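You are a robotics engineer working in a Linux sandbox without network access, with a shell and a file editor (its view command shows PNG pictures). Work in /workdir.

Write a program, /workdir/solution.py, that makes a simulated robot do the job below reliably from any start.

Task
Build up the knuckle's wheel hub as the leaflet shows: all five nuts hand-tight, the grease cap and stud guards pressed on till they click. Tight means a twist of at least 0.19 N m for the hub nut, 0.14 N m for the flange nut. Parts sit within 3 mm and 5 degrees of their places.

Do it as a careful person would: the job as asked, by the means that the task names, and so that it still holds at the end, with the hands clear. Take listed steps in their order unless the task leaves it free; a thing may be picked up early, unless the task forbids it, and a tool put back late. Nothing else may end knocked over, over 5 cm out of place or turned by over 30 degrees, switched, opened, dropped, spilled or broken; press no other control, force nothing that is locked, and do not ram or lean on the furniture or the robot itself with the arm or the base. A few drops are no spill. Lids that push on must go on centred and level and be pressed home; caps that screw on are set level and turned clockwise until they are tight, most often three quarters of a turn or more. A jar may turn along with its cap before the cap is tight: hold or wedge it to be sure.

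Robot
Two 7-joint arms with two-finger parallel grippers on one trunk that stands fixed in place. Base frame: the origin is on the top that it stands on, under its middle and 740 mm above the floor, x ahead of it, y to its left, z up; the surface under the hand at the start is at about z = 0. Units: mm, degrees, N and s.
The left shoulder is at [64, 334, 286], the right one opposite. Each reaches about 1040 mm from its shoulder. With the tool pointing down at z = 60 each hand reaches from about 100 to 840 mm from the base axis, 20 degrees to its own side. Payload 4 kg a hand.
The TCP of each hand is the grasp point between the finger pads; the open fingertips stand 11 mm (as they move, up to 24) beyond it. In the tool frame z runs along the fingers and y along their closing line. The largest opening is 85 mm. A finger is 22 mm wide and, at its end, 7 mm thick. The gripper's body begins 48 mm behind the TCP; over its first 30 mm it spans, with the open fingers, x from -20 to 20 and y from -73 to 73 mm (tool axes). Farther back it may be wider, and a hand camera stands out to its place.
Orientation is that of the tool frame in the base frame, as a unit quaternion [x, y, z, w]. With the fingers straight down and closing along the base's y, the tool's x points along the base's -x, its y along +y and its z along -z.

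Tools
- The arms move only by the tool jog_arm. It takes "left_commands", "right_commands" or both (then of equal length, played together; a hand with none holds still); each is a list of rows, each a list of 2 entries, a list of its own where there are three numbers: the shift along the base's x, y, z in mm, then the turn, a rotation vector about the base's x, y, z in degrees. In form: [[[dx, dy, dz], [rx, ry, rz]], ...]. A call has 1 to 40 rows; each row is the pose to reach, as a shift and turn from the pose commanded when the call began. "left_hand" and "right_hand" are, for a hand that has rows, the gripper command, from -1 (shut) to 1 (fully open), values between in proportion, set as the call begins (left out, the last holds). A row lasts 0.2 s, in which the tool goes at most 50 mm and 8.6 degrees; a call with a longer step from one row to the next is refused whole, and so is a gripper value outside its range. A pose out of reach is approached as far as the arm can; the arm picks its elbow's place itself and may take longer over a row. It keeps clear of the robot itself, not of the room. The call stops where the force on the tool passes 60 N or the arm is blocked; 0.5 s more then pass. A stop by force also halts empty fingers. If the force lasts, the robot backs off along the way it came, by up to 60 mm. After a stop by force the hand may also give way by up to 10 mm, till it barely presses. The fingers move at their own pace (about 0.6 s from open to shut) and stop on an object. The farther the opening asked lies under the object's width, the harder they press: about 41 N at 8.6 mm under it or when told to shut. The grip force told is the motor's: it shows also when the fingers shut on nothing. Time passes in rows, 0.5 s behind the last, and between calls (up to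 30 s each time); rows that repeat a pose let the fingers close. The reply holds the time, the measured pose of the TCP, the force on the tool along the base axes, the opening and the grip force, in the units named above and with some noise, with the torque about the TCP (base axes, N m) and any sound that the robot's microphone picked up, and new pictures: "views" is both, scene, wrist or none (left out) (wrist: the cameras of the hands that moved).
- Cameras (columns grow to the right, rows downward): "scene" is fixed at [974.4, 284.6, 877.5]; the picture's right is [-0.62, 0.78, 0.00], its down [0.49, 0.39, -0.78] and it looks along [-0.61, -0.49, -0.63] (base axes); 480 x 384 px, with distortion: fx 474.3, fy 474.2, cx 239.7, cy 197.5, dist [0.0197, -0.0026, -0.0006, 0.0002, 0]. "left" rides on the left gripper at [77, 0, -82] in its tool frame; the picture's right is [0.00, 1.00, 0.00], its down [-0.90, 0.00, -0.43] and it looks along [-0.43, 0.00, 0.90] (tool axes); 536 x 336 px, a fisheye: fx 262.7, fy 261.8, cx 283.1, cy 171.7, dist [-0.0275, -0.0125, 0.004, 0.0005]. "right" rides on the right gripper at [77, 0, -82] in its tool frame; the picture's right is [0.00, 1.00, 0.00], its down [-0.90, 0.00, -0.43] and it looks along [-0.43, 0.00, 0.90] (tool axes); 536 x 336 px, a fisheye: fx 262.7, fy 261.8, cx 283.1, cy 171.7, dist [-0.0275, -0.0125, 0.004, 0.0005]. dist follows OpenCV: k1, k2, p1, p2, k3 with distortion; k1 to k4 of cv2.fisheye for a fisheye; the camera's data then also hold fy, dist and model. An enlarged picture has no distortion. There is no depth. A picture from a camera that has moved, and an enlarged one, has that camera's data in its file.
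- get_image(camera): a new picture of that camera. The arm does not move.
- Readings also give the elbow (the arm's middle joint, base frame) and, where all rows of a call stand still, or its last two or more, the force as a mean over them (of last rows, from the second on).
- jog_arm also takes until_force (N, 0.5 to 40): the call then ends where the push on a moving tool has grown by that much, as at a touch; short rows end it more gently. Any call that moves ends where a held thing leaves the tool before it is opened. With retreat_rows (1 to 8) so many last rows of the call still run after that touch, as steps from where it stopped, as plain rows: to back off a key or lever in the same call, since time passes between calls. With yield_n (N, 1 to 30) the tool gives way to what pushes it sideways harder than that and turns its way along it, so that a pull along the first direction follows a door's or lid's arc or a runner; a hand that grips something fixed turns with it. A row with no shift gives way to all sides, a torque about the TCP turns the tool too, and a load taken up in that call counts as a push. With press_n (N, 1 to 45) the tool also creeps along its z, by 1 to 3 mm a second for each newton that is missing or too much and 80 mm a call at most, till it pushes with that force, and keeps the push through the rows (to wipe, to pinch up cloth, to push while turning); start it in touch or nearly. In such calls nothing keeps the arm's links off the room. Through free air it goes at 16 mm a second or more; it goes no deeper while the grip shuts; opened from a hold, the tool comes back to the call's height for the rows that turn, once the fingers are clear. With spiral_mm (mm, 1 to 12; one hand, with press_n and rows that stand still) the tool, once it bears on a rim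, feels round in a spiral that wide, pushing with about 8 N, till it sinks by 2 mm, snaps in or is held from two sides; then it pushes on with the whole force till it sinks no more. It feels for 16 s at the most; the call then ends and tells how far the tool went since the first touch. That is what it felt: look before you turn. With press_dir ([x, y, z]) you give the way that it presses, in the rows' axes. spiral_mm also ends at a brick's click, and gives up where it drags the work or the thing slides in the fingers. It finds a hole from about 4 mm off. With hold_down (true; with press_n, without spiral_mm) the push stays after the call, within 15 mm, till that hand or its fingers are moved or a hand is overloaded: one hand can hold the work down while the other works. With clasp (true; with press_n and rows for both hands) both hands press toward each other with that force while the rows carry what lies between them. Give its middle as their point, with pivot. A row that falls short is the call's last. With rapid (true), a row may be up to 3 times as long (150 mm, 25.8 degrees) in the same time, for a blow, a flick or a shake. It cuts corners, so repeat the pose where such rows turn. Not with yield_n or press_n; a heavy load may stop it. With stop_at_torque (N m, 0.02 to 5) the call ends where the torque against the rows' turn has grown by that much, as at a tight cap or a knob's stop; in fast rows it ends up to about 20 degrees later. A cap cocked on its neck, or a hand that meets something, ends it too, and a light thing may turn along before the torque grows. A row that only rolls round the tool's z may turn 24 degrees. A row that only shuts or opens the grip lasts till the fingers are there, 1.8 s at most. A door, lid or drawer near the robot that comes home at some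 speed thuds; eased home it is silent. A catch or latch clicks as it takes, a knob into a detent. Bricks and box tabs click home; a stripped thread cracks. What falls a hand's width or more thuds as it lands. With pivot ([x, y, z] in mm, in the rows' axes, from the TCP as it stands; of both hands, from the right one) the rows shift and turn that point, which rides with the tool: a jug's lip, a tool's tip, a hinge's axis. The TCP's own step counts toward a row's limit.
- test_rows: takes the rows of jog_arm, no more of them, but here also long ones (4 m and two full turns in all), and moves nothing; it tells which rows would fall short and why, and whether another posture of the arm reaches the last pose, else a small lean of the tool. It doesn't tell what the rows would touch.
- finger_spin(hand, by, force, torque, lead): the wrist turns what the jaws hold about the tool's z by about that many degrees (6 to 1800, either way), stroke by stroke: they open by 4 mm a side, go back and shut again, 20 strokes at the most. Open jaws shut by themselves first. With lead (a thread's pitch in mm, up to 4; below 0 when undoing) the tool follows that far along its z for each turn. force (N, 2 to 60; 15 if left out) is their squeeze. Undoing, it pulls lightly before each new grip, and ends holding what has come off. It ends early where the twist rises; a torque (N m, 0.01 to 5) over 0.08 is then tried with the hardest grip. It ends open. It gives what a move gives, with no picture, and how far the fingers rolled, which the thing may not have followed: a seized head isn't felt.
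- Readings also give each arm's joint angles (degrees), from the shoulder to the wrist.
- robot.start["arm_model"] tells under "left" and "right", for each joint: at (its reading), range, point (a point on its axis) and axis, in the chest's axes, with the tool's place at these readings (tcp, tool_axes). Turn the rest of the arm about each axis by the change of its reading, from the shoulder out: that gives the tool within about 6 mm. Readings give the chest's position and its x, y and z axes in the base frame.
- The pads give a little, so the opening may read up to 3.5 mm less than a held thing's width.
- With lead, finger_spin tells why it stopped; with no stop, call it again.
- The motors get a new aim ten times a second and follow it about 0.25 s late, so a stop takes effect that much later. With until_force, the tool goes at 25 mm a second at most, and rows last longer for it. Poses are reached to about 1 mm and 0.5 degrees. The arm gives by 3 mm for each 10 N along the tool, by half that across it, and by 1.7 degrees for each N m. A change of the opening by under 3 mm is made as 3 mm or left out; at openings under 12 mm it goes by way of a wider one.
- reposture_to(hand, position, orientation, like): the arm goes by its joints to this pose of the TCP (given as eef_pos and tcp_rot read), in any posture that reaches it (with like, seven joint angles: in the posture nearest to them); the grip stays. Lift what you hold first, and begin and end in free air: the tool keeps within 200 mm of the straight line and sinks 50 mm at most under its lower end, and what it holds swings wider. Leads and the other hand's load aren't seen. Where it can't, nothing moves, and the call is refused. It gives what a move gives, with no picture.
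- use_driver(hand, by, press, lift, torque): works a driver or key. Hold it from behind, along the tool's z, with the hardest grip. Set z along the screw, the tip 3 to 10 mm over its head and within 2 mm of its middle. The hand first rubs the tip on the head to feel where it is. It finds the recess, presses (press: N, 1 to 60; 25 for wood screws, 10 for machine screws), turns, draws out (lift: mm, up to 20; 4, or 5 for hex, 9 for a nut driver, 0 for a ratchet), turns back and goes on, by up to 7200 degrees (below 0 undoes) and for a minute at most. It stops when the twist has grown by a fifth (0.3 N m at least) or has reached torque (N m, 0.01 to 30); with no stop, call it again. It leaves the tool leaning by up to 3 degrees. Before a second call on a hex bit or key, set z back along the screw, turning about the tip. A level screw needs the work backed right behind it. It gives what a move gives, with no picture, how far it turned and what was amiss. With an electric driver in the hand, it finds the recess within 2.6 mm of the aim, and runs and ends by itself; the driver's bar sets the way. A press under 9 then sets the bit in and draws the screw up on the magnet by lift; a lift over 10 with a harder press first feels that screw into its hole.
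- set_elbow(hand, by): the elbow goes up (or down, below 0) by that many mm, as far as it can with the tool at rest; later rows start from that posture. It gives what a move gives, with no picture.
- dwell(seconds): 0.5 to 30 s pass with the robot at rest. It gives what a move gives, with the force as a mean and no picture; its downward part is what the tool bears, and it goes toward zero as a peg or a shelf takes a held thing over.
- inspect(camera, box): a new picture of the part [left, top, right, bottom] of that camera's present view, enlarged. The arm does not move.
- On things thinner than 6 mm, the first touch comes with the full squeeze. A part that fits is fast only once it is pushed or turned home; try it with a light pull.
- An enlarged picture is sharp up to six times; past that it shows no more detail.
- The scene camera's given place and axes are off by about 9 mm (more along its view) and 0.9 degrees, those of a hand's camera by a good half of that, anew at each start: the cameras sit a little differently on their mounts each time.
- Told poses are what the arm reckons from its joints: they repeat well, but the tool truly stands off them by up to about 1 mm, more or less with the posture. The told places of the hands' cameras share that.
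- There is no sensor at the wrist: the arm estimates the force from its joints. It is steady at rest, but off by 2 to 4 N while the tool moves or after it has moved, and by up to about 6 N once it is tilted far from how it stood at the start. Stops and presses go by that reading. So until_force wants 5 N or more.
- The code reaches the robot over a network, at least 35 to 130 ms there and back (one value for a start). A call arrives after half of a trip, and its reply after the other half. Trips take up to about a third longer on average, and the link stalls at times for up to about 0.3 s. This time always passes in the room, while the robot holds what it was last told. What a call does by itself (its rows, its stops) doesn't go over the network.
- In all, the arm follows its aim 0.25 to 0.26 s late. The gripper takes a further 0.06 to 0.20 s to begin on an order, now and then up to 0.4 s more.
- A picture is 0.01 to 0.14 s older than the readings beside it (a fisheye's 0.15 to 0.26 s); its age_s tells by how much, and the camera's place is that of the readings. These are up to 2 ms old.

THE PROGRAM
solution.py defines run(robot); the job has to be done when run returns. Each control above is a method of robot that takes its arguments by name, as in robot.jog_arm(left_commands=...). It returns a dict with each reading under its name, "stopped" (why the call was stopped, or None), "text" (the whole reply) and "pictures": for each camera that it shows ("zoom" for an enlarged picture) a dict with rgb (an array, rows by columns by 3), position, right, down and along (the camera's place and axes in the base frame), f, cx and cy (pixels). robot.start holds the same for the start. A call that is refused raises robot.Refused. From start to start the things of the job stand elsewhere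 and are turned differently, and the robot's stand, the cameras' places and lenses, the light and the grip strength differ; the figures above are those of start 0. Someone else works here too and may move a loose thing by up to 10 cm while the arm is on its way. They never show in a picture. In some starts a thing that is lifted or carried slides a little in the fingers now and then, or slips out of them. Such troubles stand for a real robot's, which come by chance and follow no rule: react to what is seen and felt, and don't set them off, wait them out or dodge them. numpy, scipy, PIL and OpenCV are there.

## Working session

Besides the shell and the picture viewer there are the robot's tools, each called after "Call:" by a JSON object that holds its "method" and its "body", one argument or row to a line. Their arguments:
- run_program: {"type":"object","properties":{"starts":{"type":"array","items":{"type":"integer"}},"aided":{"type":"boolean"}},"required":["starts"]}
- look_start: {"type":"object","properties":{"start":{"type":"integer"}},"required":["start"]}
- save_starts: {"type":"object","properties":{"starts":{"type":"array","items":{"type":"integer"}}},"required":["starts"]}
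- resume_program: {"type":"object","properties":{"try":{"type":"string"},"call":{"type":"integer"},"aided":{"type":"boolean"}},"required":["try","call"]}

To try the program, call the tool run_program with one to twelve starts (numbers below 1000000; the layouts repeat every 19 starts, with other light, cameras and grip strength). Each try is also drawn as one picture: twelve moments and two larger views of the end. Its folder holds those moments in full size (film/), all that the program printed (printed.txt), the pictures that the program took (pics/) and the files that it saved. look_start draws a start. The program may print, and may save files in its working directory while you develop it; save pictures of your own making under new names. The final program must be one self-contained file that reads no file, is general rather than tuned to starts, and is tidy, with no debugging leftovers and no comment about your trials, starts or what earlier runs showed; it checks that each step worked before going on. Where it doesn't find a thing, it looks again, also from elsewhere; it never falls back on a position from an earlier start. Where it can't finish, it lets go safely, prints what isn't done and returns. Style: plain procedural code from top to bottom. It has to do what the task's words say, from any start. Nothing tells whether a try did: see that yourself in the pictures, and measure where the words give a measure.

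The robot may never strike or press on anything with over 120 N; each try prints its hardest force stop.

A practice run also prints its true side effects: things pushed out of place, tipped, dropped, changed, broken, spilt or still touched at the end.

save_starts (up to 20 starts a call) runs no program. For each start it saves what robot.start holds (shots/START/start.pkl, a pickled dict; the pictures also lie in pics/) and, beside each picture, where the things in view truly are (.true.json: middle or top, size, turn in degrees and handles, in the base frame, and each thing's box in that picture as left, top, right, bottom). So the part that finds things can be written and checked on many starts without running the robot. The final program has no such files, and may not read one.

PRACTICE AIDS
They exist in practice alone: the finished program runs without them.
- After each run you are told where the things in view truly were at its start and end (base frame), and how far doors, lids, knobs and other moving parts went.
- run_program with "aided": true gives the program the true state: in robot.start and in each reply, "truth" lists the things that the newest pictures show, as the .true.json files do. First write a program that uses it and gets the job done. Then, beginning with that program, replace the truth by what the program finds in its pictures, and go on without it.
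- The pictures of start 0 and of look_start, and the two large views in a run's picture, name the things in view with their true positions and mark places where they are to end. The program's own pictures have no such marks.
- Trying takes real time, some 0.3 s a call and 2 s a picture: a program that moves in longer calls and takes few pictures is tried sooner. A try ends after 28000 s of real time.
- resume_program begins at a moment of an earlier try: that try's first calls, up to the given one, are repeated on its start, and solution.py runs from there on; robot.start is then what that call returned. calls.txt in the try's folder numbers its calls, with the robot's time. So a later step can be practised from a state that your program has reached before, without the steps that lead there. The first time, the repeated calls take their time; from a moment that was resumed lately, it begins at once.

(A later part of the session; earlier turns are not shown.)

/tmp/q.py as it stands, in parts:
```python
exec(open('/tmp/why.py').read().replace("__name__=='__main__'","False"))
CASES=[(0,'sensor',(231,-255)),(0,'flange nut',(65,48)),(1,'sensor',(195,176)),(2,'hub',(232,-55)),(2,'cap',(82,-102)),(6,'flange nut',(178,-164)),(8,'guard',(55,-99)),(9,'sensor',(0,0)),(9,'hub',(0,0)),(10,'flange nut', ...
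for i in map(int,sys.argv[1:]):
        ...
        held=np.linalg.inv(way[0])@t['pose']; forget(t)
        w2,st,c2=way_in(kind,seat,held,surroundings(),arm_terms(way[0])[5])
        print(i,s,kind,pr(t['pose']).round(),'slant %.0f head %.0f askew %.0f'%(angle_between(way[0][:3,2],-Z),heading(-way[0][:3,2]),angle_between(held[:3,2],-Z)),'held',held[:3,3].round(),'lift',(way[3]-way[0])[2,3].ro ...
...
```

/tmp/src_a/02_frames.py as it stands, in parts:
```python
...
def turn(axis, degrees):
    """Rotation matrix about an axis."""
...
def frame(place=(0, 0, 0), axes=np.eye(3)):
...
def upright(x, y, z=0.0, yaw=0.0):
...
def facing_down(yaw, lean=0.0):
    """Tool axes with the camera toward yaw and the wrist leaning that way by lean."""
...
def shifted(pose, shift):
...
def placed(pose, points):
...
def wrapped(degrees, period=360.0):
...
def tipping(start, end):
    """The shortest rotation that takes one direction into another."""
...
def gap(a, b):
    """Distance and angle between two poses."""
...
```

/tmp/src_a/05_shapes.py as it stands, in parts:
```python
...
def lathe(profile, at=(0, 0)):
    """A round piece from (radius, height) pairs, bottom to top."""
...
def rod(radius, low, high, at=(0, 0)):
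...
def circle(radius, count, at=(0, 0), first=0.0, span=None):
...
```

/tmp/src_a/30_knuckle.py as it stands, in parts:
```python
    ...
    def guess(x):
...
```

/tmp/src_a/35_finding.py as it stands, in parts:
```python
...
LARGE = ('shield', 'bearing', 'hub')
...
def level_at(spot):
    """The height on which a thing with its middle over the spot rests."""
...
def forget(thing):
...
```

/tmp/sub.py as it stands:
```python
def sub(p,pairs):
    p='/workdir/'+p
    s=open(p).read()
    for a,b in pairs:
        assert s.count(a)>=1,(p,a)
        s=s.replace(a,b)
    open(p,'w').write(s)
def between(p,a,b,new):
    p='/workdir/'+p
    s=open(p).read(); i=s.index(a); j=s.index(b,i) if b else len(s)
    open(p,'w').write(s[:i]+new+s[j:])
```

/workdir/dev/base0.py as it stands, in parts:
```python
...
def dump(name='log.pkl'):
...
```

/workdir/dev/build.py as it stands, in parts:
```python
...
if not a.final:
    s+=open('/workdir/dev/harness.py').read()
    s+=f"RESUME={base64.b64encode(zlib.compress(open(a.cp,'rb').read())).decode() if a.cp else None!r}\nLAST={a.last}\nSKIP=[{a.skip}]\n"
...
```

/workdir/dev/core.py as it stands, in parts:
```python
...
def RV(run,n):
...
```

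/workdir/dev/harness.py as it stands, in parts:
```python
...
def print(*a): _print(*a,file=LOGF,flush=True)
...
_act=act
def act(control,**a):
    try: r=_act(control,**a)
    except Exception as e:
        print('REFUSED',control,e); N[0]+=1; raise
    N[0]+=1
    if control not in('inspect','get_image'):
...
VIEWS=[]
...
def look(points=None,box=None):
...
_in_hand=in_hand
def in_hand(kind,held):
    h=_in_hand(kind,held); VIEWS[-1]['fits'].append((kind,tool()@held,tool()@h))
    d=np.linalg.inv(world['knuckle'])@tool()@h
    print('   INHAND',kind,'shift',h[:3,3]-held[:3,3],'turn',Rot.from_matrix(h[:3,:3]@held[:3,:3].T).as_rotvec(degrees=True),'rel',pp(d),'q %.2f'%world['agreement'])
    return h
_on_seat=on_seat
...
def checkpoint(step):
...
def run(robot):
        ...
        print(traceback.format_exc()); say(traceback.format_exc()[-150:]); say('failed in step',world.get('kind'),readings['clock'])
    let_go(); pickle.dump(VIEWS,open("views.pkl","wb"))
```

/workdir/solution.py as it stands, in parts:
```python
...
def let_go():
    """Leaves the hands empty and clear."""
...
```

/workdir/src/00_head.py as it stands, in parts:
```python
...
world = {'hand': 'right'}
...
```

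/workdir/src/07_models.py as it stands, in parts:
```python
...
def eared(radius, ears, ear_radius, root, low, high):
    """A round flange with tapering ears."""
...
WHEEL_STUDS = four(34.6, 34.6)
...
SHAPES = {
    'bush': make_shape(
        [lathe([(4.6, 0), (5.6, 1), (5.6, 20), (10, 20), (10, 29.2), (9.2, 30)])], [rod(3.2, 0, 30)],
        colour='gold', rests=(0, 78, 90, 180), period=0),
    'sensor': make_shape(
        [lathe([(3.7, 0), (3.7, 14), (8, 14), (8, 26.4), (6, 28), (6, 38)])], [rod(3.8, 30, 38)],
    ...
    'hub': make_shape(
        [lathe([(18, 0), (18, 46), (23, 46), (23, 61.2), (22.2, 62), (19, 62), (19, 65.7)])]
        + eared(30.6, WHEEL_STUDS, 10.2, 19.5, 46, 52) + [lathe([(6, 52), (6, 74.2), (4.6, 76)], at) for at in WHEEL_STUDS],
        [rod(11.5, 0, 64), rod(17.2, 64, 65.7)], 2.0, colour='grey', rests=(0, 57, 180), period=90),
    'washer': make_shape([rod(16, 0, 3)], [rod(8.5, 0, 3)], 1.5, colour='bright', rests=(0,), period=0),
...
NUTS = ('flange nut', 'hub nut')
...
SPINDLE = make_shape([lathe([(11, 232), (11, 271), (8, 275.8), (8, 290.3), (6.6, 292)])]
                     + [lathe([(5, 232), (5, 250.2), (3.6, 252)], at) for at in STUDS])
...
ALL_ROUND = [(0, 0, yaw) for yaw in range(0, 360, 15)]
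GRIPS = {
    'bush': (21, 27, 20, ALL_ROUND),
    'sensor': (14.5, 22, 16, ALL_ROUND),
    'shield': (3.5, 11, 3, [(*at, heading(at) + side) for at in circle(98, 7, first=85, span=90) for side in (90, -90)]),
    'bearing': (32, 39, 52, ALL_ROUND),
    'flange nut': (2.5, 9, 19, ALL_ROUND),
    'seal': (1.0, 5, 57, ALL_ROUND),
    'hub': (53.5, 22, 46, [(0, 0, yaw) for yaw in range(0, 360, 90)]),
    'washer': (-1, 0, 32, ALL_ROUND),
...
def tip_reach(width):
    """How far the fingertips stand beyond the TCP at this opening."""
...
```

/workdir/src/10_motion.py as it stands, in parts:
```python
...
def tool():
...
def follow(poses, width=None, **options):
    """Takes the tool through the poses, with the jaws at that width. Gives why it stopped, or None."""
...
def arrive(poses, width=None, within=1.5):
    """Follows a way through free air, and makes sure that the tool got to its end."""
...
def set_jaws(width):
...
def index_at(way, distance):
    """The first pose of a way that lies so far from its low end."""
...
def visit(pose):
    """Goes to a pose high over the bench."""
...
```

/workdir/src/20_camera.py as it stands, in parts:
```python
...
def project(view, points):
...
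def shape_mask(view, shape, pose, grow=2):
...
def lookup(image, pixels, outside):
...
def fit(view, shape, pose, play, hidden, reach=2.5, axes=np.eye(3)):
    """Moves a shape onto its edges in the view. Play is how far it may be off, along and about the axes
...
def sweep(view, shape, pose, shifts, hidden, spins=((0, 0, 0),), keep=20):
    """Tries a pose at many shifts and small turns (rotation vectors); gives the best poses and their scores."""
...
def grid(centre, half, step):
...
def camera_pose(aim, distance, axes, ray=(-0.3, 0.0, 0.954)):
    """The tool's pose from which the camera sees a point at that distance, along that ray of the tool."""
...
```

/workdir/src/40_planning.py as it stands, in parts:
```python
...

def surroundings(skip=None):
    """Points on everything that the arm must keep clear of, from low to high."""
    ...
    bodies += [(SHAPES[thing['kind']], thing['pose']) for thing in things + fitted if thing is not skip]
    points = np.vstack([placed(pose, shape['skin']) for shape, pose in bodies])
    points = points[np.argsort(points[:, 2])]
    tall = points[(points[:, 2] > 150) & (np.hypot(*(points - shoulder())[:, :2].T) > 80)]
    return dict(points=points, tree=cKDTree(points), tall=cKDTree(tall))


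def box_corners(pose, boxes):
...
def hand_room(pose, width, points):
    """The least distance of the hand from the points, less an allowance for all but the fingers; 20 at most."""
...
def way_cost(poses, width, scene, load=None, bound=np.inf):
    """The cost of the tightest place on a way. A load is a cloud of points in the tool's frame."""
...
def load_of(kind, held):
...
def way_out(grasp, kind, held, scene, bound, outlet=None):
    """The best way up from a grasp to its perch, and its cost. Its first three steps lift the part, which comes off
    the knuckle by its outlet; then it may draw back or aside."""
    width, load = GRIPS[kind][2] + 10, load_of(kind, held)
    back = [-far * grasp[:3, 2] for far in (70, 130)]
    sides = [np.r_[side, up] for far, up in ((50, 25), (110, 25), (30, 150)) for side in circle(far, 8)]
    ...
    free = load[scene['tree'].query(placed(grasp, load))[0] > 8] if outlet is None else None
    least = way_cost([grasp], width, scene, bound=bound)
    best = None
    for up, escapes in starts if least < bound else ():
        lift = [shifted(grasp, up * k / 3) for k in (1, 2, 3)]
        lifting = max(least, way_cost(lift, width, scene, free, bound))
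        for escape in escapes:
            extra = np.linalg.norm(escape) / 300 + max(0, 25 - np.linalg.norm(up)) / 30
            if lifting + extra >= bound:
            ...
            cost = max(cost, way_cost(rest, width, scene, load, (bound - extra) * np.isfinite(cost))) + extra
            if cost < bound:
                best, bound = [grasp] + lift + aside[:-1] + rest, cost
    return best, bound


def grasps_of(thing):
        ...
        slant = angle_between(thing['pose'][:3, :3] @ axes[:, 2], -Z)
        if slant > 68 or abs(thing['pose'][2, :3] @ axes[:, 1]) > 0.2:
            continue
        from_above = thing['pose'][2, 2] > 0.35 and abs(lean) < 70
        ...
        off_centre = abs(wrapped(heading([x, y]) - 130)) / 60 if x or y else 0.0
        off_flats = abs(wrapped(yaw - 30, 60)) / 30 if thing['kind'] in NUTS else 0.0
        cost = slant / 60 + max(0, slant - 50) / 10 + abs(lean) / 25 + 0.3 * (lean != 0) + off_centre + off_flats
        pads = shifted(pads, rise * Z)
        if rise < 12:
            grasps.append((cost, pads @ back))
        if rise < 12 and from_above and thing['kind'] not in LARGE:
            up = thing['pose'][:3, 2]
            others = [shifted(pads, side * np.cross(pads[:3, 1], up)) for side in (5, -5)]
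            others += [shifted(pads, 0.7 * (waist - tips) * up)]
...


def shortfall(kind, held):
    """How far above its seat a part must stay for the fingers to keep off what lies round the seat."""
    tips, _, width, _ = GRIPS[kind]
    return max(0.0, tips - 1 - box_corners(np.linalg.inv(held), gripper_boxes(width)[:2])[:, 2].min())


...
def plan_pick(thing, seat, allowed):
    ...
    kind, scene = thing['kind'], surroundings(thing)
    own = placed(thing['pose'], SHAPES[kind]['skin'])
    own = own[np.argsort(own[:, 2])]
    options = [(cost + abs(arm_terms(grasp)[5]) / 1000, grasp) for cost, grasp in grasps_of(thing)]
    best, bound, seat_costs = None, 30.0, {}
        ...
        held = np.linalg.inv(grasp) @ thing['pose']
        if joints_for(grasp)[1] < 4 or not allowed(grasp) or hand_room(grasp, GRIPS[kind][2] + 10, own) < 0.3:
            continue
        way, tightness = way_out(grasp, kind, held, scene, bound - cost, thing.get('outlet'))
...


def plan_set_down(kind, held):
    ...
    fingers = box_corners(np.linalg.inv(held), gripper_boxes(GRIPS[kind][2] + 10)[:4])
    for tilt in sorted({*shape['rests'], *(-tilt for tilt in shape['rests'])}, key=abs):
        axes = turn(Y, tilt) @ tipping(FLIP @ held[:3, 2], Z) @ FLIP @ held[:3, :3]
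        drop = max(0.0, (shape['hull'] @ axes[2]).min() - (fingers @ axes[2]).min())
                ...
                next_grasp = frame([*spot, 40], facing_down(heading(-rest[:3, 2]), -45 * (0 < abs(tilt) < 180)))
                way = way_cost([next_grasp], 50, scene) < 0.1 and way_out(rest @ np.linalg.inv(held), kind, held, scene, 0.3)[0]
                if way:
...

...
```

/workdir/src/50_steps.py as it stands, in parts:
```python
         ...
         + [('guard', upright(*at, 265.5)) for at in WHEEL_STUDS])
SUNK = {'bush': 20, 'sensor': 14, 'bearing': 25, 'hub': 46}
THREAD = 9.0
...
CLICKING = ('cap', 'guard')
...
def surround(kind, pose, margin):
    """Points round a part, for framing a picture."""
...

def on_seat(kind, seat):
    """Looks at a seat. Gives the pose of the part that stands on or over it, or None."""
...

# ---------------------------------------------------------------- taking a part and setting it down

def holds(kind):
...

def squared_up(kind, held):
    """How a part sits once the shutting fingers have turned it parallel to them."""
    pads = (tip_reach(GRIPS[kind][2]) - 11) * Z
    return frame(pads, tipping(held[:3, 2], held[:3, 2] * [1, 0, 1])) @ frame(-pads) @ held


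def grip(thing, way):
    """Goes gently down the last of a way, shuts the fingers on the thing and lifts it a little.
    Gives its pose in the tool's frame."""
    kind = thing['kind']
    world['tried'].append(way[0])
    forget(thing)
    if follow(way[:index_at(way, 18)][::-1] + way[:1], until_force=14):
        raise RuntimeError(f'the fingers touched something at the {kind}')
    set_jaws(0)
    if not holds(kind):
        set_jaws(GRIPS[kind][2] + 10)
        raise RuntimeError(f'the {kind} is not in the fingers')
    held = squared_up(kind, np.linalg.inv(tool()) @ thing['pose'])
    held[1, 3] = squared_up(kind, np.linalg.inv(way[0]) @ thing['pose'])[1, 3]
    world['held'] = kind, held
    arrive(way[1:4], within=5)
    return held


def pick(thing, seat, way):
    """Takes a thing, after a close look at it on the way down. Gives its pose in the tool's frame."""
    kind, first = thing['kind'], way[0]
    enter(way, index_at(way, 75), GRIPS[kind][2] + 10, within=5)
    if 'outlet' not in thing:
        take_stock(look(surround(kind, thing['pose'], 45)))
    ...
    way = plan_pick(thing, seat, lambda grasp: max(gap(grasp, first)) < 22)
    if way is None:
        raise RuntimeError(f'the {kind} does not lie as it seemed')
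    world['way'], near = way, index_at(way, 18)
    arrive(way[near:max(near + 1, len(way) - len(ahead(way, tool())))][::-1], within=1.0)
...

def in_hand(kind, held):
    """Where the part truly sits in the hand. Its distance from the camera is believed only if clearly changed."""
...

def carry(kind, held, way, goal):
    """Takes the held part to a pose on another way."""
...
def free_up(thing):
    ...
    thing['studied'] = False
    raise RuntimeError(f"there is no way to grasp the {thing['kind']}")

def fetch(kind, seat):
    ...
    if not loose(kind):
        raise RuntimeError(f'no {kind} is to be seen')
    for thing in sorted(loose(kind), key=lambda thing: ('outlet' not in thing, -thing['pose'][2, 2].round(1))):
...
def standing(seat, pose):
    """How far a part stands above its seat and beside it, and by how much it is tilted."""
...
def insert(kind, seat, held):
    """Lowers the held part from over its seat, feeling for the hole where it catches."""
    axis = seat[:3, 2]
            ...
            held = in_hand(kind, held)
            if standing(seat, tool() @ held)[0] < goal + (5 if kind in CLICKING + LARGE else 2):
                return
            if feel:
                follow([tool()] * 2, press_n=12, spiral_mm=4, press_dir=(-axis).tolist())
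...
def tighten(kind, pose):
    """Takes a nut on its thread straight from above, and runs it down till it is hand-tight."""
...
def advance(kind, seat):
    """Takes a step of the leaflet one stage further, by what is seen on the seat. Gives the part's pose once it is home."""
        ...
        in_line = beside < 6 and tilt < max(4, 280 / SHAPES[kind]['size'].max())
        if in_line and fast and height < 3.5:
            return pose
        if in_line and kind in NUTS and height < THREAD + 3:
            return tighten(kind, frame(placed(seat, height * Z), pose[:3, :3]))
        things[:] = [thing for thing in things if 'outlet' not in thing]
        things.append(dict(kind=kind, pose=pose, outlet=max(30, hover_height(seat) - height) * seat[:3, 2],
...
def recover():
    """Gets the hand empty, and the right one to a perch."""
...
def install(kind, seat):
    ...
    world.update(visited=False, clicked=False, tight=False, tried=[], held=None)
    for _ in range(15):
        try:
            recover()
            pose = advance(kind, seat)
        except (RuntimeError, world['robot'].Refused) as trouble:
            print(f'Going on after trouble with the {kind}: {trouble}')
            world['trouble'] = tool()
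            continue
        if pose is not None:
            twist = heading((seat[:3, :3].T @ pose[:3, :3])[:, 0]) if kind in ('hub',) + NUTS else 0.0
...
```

```bash
cd /workdir; cp -r src /tmp/src_021; cat > /tmp/e1.py <<'E'
exec(open('/tmp/sub.py').read())
sub('src/07_models.py',[
("""        [lathe([(18, 0), (18, 46), (23, 46), (23, 61.2), (22.2, 62), (19, 62), (19, 65.7)])]
        + eared(30.6, WHEEL_STUDS, 10.2, 19.5, 46, 52) + [lathe([(6, 52), (6, 74.2), (4.6, 76)], at) for at in WHEEL_STUDS],""",
"""        [lathe([(18, 0), (18, 48), (23, 48), (23, 61.7), (22.2, 62.5), (19, 62.5), (19, 66)])]
        + eared(30.1, WHEEL_STUDS, 10.4, 19.8, 48, 54.4) + [lathe([(6, 54), (6, 74.4), (4.6, 76.2)], at) for at in WHEEL_STUDS],"""),
("[rod(11.5, 0, 64), rod(17.2, 64, 65.7)]","[rod(11.5, 0, 64.3), rod(17.2, 64.3, 66)]"),
("'hub': (53.5, 22, 46, [(0, 0, yaw) for yaw in range(0, 360, 90)]),","'hub': (55.5, 30, 46, ALL_ROUND),"),
])
sub('src/50_steps.py',[("'hub': 46}","'hub': 48}")])
sub('src/40_planning.py',[
('''def surroundings(skip=None):''','''def low_to_high(points):
    return points[np.argsort(points[:, 2])]


def surroundings(skip=None):'''),
('''    points = np.vstack([placed(pose, shape['skin']) for shape, pose in bodies])
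    points = points[np.argsort(points[:, 2])]
''','''    points = low_to_high(np.vstack([placed(pose, shape['skin']) for shape, pose in bodies]))
'''),
('''    the knuckle by its outlet; then it may draw back or aside."""
    width, load = GRIPS[kind][2] + 10, load_of(kind, held)
''','''    the knuckle by its outlet; then it may draw back or aside. The open fingers pass the resting part on this way."""
    width, load = GRIPS[kind][2] + 10, load_of(kind, held)
    own = low_to_high(placed(grasp @ held, SHAPES[kind]['skin']))
'''),
('''    least = way_cost([grasp], width, scene, bound=bound)
''','''    least = way_cost([grasp], width, scene, bound=bound) if hand_room(grasp, width, own) > 0.3 else np.inf
'''),
('''        lifting = max(least, way_cost(lift, width, scene, free, bound))
        for escape in escapes:
''','''        lifting = max(least, way_cost(lift, width, scene, free, bound))
        for escape in escapes if all(hand_room(pose, width, own) > 0.3 for pose in lift) else ():
'''),
('''            if cost < bound:
                best, bound = [grasp] + lift + aside[:-1] + rest, cost
    return best, bound
''','''            if cost < bound and all(hand_room(pose, width, own) > 0.3 for pose in aside + rest[:4]):
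                best, bound = [grasp] + lift + aside[:-1] + rest, cost
    return best, bound


def needs_righting(thing, grasp):
    """The hub is too heavy to be lifted aslant by its top."""
    axis = thing['pose'][:3, 2]
    return thing['kind'] == 'hub' and 'outlet' not in thing and axis[2] < 0.94 and axis @ grasp[:3, 2] < -0.35


def way_upright(thing, grasp, scene):
    """The poses that roll the tipped hub upright on the rim of its barrel, and the way up from there or None."""
    rim = low_to_high(placed(thing['pose'], np.c_[circle(18, 72), np.zeros(72)]))[0]
    spin = Rot.from_matrix(tipping(thing['pose'][:3, 2], Z)).as_rotvec()
    roll = [frame(rim, Rot.from_rotvec(spin * k / 10).as_matrix()) @ frame(-rim) @ grasp for k in range(1, 11)]
    held, skin = np.linalg.inv(grasp) @ thing['pose'], SHAPES['hub']['skin']
    clear = way_cost(roll[2:], GRIPS['hub'][2], scene, placed(held, skin[skin[:, 2] > 20])) < 3
    return roll, way_out(roll[-1], 'hub', held, scene, 10.0)[0] if clear else None
'''),
('''        if slant > 68 or abs(thing['pose'][2, :3] @ axes[:, 1]) > 0.2:
''','''        incline = abs(thing['pose'][2, :3] @ axes[:, 1])
        if slant > 68 or incline > 0.3:
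'''),
('''        off_flats = abs(wrapped(yaw - 30, 60)) / 30 if thing['kind'] in NUTS else 0.0
        cost = slant / 60 + max(0, slant - 50) / 10 + abs(lean) / 25 + 0.3 * (lean != 0) + off_centre + off_flats
''','''        off_flats = abs(wrapped(yaw - 30, 60) * (thing['kind'] in NUTS) + wrapped(yaw, 90) * (thing['kind'] == 'hub')) / 30
        cost = slant / 60 + max(0, slant - 50) / 10 + abs(lean) / 25 + 0.3 * (lean != 0) + off_centre + off_flats + 3 * incline
'''),
('''        if rise < 12:
            grasps.append((cost, pads @ back))
''','''        if rise < 12:
            grasps.append((cost, pads @ back))
        if rise < 12 and thing['kind'] not in LARGE:
            grasps += [(cost + 1.5, shifted(pads, side * pads[:3, 1] + abs(side) * incline * Z) @ back) for side in (3, -3)]
'''),
('''    tips, _, width, _ = GRIPS[kind]
    return max(0.0, tips - 1 - box_corners(''','''    tips, _, width, _ = GRIPS[kind]
    ledge = 3.4 if kind == 'washer' else tips - 1
    return max(0.0, ledge - box_corners('''),
('''    own = placed(thing['pose'], SHAPES[kind]['skin'])
    own = own[np.argsort(own[:, 2])]
''',''),
(''' or not allowed(grasp) or hand_room(grasp, GRIPS[kind][2] + 10, own) < 0.3:
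''',''' or not allowed(grasp):
'''),
('''        if way is None:
            continue
        key''','''        if way is None or needs_righting(thing, grasp) and way_upright(thing, grasp, scene)[1] is None:
            continue
        key'''),
])
between('src/50_steps.py','def on_seat','# ---------------------------------------------------------------- taking','''def bore_is_open(view, pose):
    """Whether the dark gap between the hub and the spindle shows where the washer would cover it."""
    shade = np.where(shape_mask(view, SPINDLE, shifted(world['knuckle'], [*(pose - world['knuckle'])[:2, 3], 0]), 0),
                     np.nan, view['tone'].mean(2))
    inner, outer = (lookup(shade, project(view, placed(pose, np.c_[circle(radius, 90), np.full(90, 1.5)])), np.nan)
                    for radius in (10.3, 14))
    world['gap'] = np.nanmedian(outer) - np.nanmedian(inner), np.nanmedian(outer) - np.nanpercentile(inner, 30)
    return np.nanmedian(outer) - np.nanpercentile(inner, 30) > 0.5


def on_seat(kind, seat):
    """Looks at a seat. Gives the pose of the part that stands on or over it, or None."""
    shape = dict(SHAPES[kind], sunk=SUNK.get(kind, -1))
    eye = camera_pose(placed(seat, shape['middle']), 200, facing_down(0, 10))
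    visit(shifted(eye, max(0.0, 345 - eye[2, 3]) * Z))
    view = look(surround(kind, seat, 25))
    shifts = np.vstack([grid([0, 0], 1.5, 0.75) + height * Z for height in np.arange(-3, 28, 0.75)]) @ seat[:3, :3].T
    twists = range(-30, 30, 6) if kind in NUTS else range(-45, 45, 3) if kind == 'hub' else (0,)
    guesses = [seat] + sweep(view, shape, seat, shifts, view['fingers'], np.outer(twists, seat[:3, 2]), 60)[0][::10]
    fits = [fit(view, shape, guess, [1, 1, 2, 2, 2, 4], view['fingers'], 1.5) for guess in guesses]
    pose, agreement = max(fits, key=lambda result: result[1])
    world['agreement'] = agreement
    return None if agreement < 0.38 or kind == 'washer' and bore_is_open(view, pose) else pose


''')
between('src/50_steps.py','def grip(','def pick(','''def grip(thing, way):
    """Goes gently down the last of a way, shuts the fingers on the thing and lifts it a little.
    Gives its pose in the tool's frame."""
    kind, grasp = thing['kind'], way[0]
    world['tried'].append(grasp)
    forget(thing)
    if follow(way[:index_at(way, 18)][::-1] + [grasp], until_force=14):
        raise RuntimeError(f'the fingers touched something at the {kind}')
    if kind == 'washer' and level_at(grasp[:2, 3]) != SHAPES['washer rest']['level']:
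        follow([shifted(grasp, -2 * Z)])  # a flat washer is only caught with the fingertips on its ground
    set_jaws(0)
    if not holds(kind):
        set_jaws(GRIPS[kind][2] + 10)
        raise RuntimeError(f'the {kind} is not in the fingers')
    held = squared_up(kind, np.linalg.inv(tool()) @ thing['pose'])
    held[1, 3] = squared_up(kind, np.linalg.inv(grasp) @ thing['pose'])[1, 3] if kind == 'shield' else 0.0
    world['held'] = kind, held
    roll, way = way_upright(thing, grasp, surroundings()) if needs_righting(thing, grasp) else ([], way)
    world['way'] = roll + way
    arrive(roll + way[1:4], within=5)
    return held


''')
between('src/50_steps.py','def in_hand(','def carry(','''def fit_held(view, kind, guess):
    """The held part's pose near a guess, and how well it agrees with the view."""
    shape, axes = SHAPES[kind], view['tool'][:3, :3]
    shifts = grid([0, 0], 9, 0.75)[:, [0, 2, 1]] @ axes.T
    twists = range(-30, 30, 10) if kind in NUTS else (0,)
    spins = [tilt * axes[:, 1] + twist * guess[:3, 2] for tilt in range(-15, 16, 3) for twist in twists]
    starts = [guess] + sweep(view, shape, guess, shifts, view['fingers'], spins)[0][::5]
    fits = [fit(view, shape, start, [2, 0.3, 1.5, 0.5, 3, 3], view['fingers'], 1.5, axes) for start in starts]
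    return max(fits, key=lambda result: result[1] - 0.01 * gap(result[0], guess)[0])


def in_hand(kind, held):
    """Where the part truly sits in the hand. Its distance from the camera is believed only if clearly changed."""
    shape, hand = SHAPES[kind], tool()
    if not holds(kind):
        raise RuntimeError(f'the {kind} has slipped out')
    view = look(surround(kind, hand @ held, 14))
    pose, agreement = fit_held(view, kind, hand @ held)
    for swing in (20, -20, 40, -40, 60, -60) if agreement < 0.4 else ():
        other = fit_held(view, kind, hand @ about_pads(kind, turn(Y, swing)) @ held)
        if other[1] > max(0.4, agreement + 0.05):
            pose, agreement = other
    ray = placed(pose, shape['middle']) - view['pose'][:3, 3]
    ray /= np.linalg.norm(ray)
    doubt = np.clip((placed(pose, shape['middle']) - placed(hand @ held, shape['middle'])) @ ray, -1.2, 1.2)
    world['agreement'] = agreement
    if agreement < 0.27:
        raise RuntimeError(f'the {kind} does not sit in the fingers as it should')
    world['held'] = kind, np.linalg.inv(hand) @ shifted(pose, -doubt * ray)
    return world['held'][1]


''')
sub('src/50_steps.py',[
('''def squared_up(kind, held):
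    """How a part sits once the shutting fingers have turned it parallel to them."""
    pads = (tip_reach(GRIPS[kind][2]) - 11) * Z
    return frame(pads, tipping(held[:3, 2], held[:3, 2] * [1, 0, 1])) @ frame(-pads) @ held
''','''def about_pads(kind, rotation):
    """A rotation about the middle of the finger pads, in the tool's frame."""
    pads = (tip_reach(GRIPS[kind][2]) - 11) * Z
    return frame(pads, rotation) @ frame(-pads)


def squared_up(kind, held):
    """How a part sits once the shutting fingers have turned it parallel to them."""
    return about_pads(kind, tipping(held[:3, 2], held[:3, 2] * [1, 0, 1])) @ held
'''),
('''    raise RuntimeError(f"there is no way to grasp''','''    raise LookupError(f"there is no way to grasp'''),
('''        raise RuntimeError(f'no {kind} is to be seen')''','''        raise LookupError(f'no {kind} is to be seen')'''),
('''            if standing(seat, tool() @ held)[0] < goal + (5 if kind in CLICKING + LARGE else 2):
                return
''','''            low = standing(seat, tool() @ held)[0] < goal + (5 if kind in CLICKING + LARGE else 2)
            if low and not (feel and kind in NUTS):
                return
'''),
('''"""Lowers the held part from over its seat, feeling for the hole where it catches."""''',
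 '''"""Lowers the held part from over its seat, feeling for the hole where it catches, and always with a nut."""'''),
('''        if in_line and fast and height < 3.5:
            return pose
        if in_line and kind in NUTS and height < THREAD + 3:
            return tighten(kind, frame(placed(seat, height * Z), pose[:3, :3]))
''','''        if in_line:
            pose = frame(placed(seat, height * Z), tipping(pose[:3, 2], seat[:3, 2]) @ pose[:3, :3])
        if in_line and fast and height < (5 if kind in LARGE else 3.8):
            return pose
        if in_line and kind in NUTS and height < THREAD + 3.5:
            return tighten(kind, pose)
'''),
('''    for _ in range(15):
        try:
            recover()
            pose = advance(kind, seat)
        except (RuntimeError, world['robot'].Refused) as trouble:
            print(f'Going on after trouble with the {kind}: {trouble}')
            world['trouble'] = tool()
            continue
''','''    patience = 18
    while patience > 0:
        patience -= 1
        try:
            recover()
            pose = advance(kind, seat)
        except (RuntimeError, LookupError, world['robot'].Refused) as trouble:
            print(f'Going on after trouble with the {kind}: {trouble}')
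            world['trouble'] = tool()
            patience -= 5 * isinstance(trouble, LookupError)
            continue
'''),
])
E
python3 /tmp/e1.py; export OMP_NUM_THREADS=1 OPENBLAS_NUM_THREADS=1; cat > /tmp/w.py <<'E'
exec(open('/workdir/dev/core.py').read())
for run,n,st in (('021_start21',440,'in'),('021_start24',441,'empty'),('021_start24',453,'empty'),('021_start24',343,'empty'),('021_start24',325,'empty'),('021_start21',359,'empty')):
    s=pickle.load(open(f'/workdir/runs/{run}/cp11.pkl','rb')); world.update(s['world'])
    view=RV(run,n); seat=world['knuckle']@upright(0,0,276); shape=SHAPES['washer']
    shifts = np.vstack([grid([0, 0], 1.5, 0.75) + height * Z for height in np.arange(-3, 28, 0.75)]) @ seat[:3, :3].T
    guesses = [seat] + sweep(view, shape, seat, shifts, view['fingers'], np.outer((0,), seat[:3, 2]), 60)[0][::10]
    fits = [fit(view, shape, guess, [1, 1, 2, 2, 2, 4], view['fingers'], 1.5) for guess in guesses]
    pose,q=max(fits,key=lambda r:r[1]); print(run,n,st,round(q,2),np.array(standing(seat,pose)),bore_is_open(view,pose),np.array(world['gap']))
E
python3 /tmp/w.py; python3 /tmp/q.py 3 8 11
```

```text
021_start21 440 in 0.62 [-0.95  1.75  1.23] False [0.08 0.12]
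021_start24 441 empty 0.5 [5.04 2.24 1.26] True [1.22 1.24]
021_start24 453 empty 0.49 [2.39 1.74 1.22] True [1.27 1.29]
021_start24 343 empty 0.6 [0.16 0.23 0.81] True [1.22 1.24]
021_start24 325 empty 0.59 [0.36 0.03 0.84] True [1.2  1.23]
021_start21 359 empty 0.6 [2.33 2.08 0.45] True [1.21 1.25]
3 2 hub [232. -55.   2.  -5.   0.] slant 20 head 175 askew 20 held [24.  0. 76.] lift 3.0 room 20.0 seat 0.2 3s
8 9 hub [ 213. -113.   14.  -78.   54.] slant 47 head 105 askew 100 held [30. -0.  5.] lift 3.0 room 1.4 seat 6.0 1s
   no set down
11 11 hub [ 298. -113.   14. -131.   52.] slant 49 head 46 askew 100 held [-30.   0.   5.] lift 3.0 room 1.8 seat 6.0 1s
   no set down
```

```bash
cd /workdir; cat > /tmp/e2.py <<'E'
exec(open('/tmp/sub.py').read())
between('src/50_steps.py','def bore_is_open','def on_seat','''def bore_is_open(view, pose):
    """Whether the dark gap between the hub and the spindle shows where the washer would cover it."""
    shade = np.where(shape_mask(view, SPINDLE, upright(*pose[:2, 3]), 0), np.nan, view['tone'].mean(2))
    inner, outer = (lookup(shade, project(view, placed(pose, np.c_[circle(radius, 90), np.full(90, 1.5)])), np.nan)
                    for radius in (10.3, 14))
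    return np.nanmedian(outer) - np.nanmedian(inner) > 0.6


''')
sub('src/40_planning.py',[
('''    for tilt in sorted({*shape['rests'], *(-tilt for tilt in shape['rests'])}, key=abs):
''','''    for tilt, bound in product(sorted({*shape['rests'], *(-tilt for tilt in shape['rests'])}, key=abs), (0.3, 1.5)):
'''),
('''way_out(rest @ np.linalg.inv(held), kind, held, scene, 0.3)[0]''','''way_out(rest @ np.linalg.inv(held), kind, held, scene, bound)[0]'''),
])
sub('../tmp/q.py',[("(18,'guard',(265,-166))]","(18,'guard',(265,-166)),(12,'hub',(0,0)),(6,'hub',(0,0))]"),
("        w2,st,c2=way_in","        if needs_righting(t,way[0]): roll,way=way_upright(t,way[0],surroundings()); print('   roll', (roll[-1]@held)[:3,2:].T)\n        w2,st,c2=way_in")])
E
python3 /tmp/e2.py; export OMP_NUM_THREADS=1 OPENBLAS_NUM_THREADS=1; python3 /tmp/w.py 2>&1 | tail -1; (python3 /tmp/q.py 8 11 15 16 > /tmp/o1.txt 2>&1 &) ; python3 /tmp/q.py 0 1 2 4 5 6 7 9 10 12 13 14; cat /tmp/o1.txt
```

```text
KeyError: 'gap'
0 0 sensor NONE 10s
== 0 sensor [ 231.41 -255.16    9.94    0.      0.01]
[('joints', 3782), (('knuckle',), 471), (('knuckle', 'spindle'), 329), ('own', 241), ('arm', 163), ('many', 107), (('knuckle', 'Fbush'), 43), (('knuckle', 'plate'), 34), (('knuckle', 'hub holder[215 -64]'), 10), (('knuckle', 'hub[143 -13]'), 3), (('knuckle', 'rack[325 -36]'), 1)]
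1 0 flange nut [65. 48.  0. 10.  0.] slant 30 head 70 askew 30 held [ 4. -0. 31.] lift 30.0 room 3.9 seat 0.3 11s
2 1 sensor [ 196.  175.   38. -180.  180.] slant 50 head 0 askew 130 held [16.  0. -1.] lift 30.0 room 19.3 seat 6.0 1s
2 1 sensor [394. 250.  15.  16.  90.] slant 50 head -30 askew 40 held [13.  0. 31.] lift 30.0 room 19.3 seat 0.6 2s
4 2 cap [  82. -102.   -0.   -0.    0.] slant 25 head -0 askew 25 held [-11.  -0.  34.] lift 30.0 room 7.2 seat 0.2 7s
5 6 flange nut [ 178. -164.   -0.   -3.    0.] slant 15 head 87 askew 15 held [ 5.  0. 33.] lift 30.0 room 2.2 seat 0.2 6s
6 8 guard [ 55. -99.  -0.   0.   0.] slant 37 head 5 askew 37 held [-12.   4.  30.] lift 3.0 room 6.9 seat 0.4 8s
7 9 sensor [ 173. -222.   10.   -0.    0.] slant 25 head 75 askew 25 held [12.  0. 40.] lift 30.0 room 5.0 seat 0.3 1s
9 10 flange nut [  70.  -87.    0. -137.    0.] slant 16 head 19 askew 16 held [ 3. -4. 31.] lift 30.0 room 3.9 seat 0.4 4s
10 11 sensor [ 276.   -3.    7. -116.   87.] slant 15 head -36 askew 85 held [22.  2. 23.] lift 30.0 room 3.0 seat 6.0 2s
10 11 sensor [251. 256.   8.  30.  90.] slant 50 head -60 askew 40 held [ 8.  0. 35.] lift 30.0 room 19.3 seat 0.4 2s
12 12 sensor NONE 5s
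== 12 sensor [ 205.43 -282.84   10.     -0.      0.01]
[('joints', 4071), (('knuckle',), 317), ('own', 244), ('arm', 214), (('knuckle', 'spindle'), 214), ('many', 52), (('knuckle', 'plate'), 36), (('knuckle', 'Fbush'), 19), (('knuckle', 'flange nut[ 275 -175]'), 15), ('wayout', 2)]
  wayout fails: room 7.4 1.3 yaw -60 axis [ 0.38 -0.66 -0.64]
  wayout fails: room 7.4 1.3 yaw 120 axis [ 0.38 -0.66 -0.64]
13 17 bush [101. -40.   0.  60.   0.] slant 19 head -21 askew 19 held [-10.   8.  48.] lift 30.0 room 6.1 seat 0.5 6s
14 18 guard [ 265. -166.    0.  111.    0.] slant 25 head 111 askew 25 held [11.  0. 37.] lift 30.0 room 4.8 seat 0.3 6s
8 9 hub [ 213. -113.   14.  -78.   54.] slant 47 head 105 askew 100 held [30. -0.  5.] lift 3.0 room 1.4 seat 6.0 1s
   roll [[  -0.     -0.      1.  ]
 [ 325.23 -580.07    0.  ]]
8 9 hub [ 332. -576.   15.   30.   57.] slant 10 head -150 askew 10 held [-12.   0.  78.] lift 30.0 room 20.0 seat 0.1 3s
11 11 hub [ 298. -113.   14. -131.   52.] slant 49 head 46 askew 100 held [-30.   0.   5.] lift 3.0 room 1.8 seat 6.0 1s
   roll [[  -0.      0.      1.  ]
 [ 364.93 -594.77    0.  ]]
11 11 hub [ 369. -588.   15.   60.   57.] slant 45 head -120 askew 45 held [-50.   0.  61.] lift 30.0 room 20.0 seat 0.3 4s
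   roll [[ -0.     0.     1.  ]
 [231.61  -2.53  -0.64]]
15 12 hub [229.   5.  14. 108.  56.] slant 30 head -72 askew 30 held [-35.   0.  72.] lift 30.0 room 20.0 seat 0.3 2s
16 6 hub [215. -65.   5.  -0.   0.] slant 0 head 43 askew 0 held [-0.  0. 77.] lift 30.0 room 20.0 seat 0.1 0s
```

```bash
cd /workdir; cat > /tmp/e3.py <<'E'
exec(open('/tmp/sub.py').read())
sub('dev/harness.py',[("def act(control,**a):\n","CAP=3600\nclass Late(Exception): pass\ndef act(control,**a):\n    if time.time()-T0>CAP: raise Late('wall time is up')\n"),
("    let_go(); pickle.dump(VIEWS,open(\"views.pkl\",\"wb\"))","    pickle.dump(VIEWS,open('views.pkl','wb')); checkpoint(99); globals()['CAP']=1e9; let_go()"),
("""def in_hand(kind,held):
    h=_in_hand(kind,held);""","""def in_hand(kind,held):
    world['agreement']=-1
    try: h=_in_hand(kind,held)
    except RuntimeError: print('   INHAND failed q',world['agreement']); raise
    pass;"""),
])
E
python3 /tmp/e3.py; python3 dev/build.py; python3 -c "exec(open('solution.py').read().replace(\"open('trace.txt','w')\",'None'))"
```

```text
1702 lines
```

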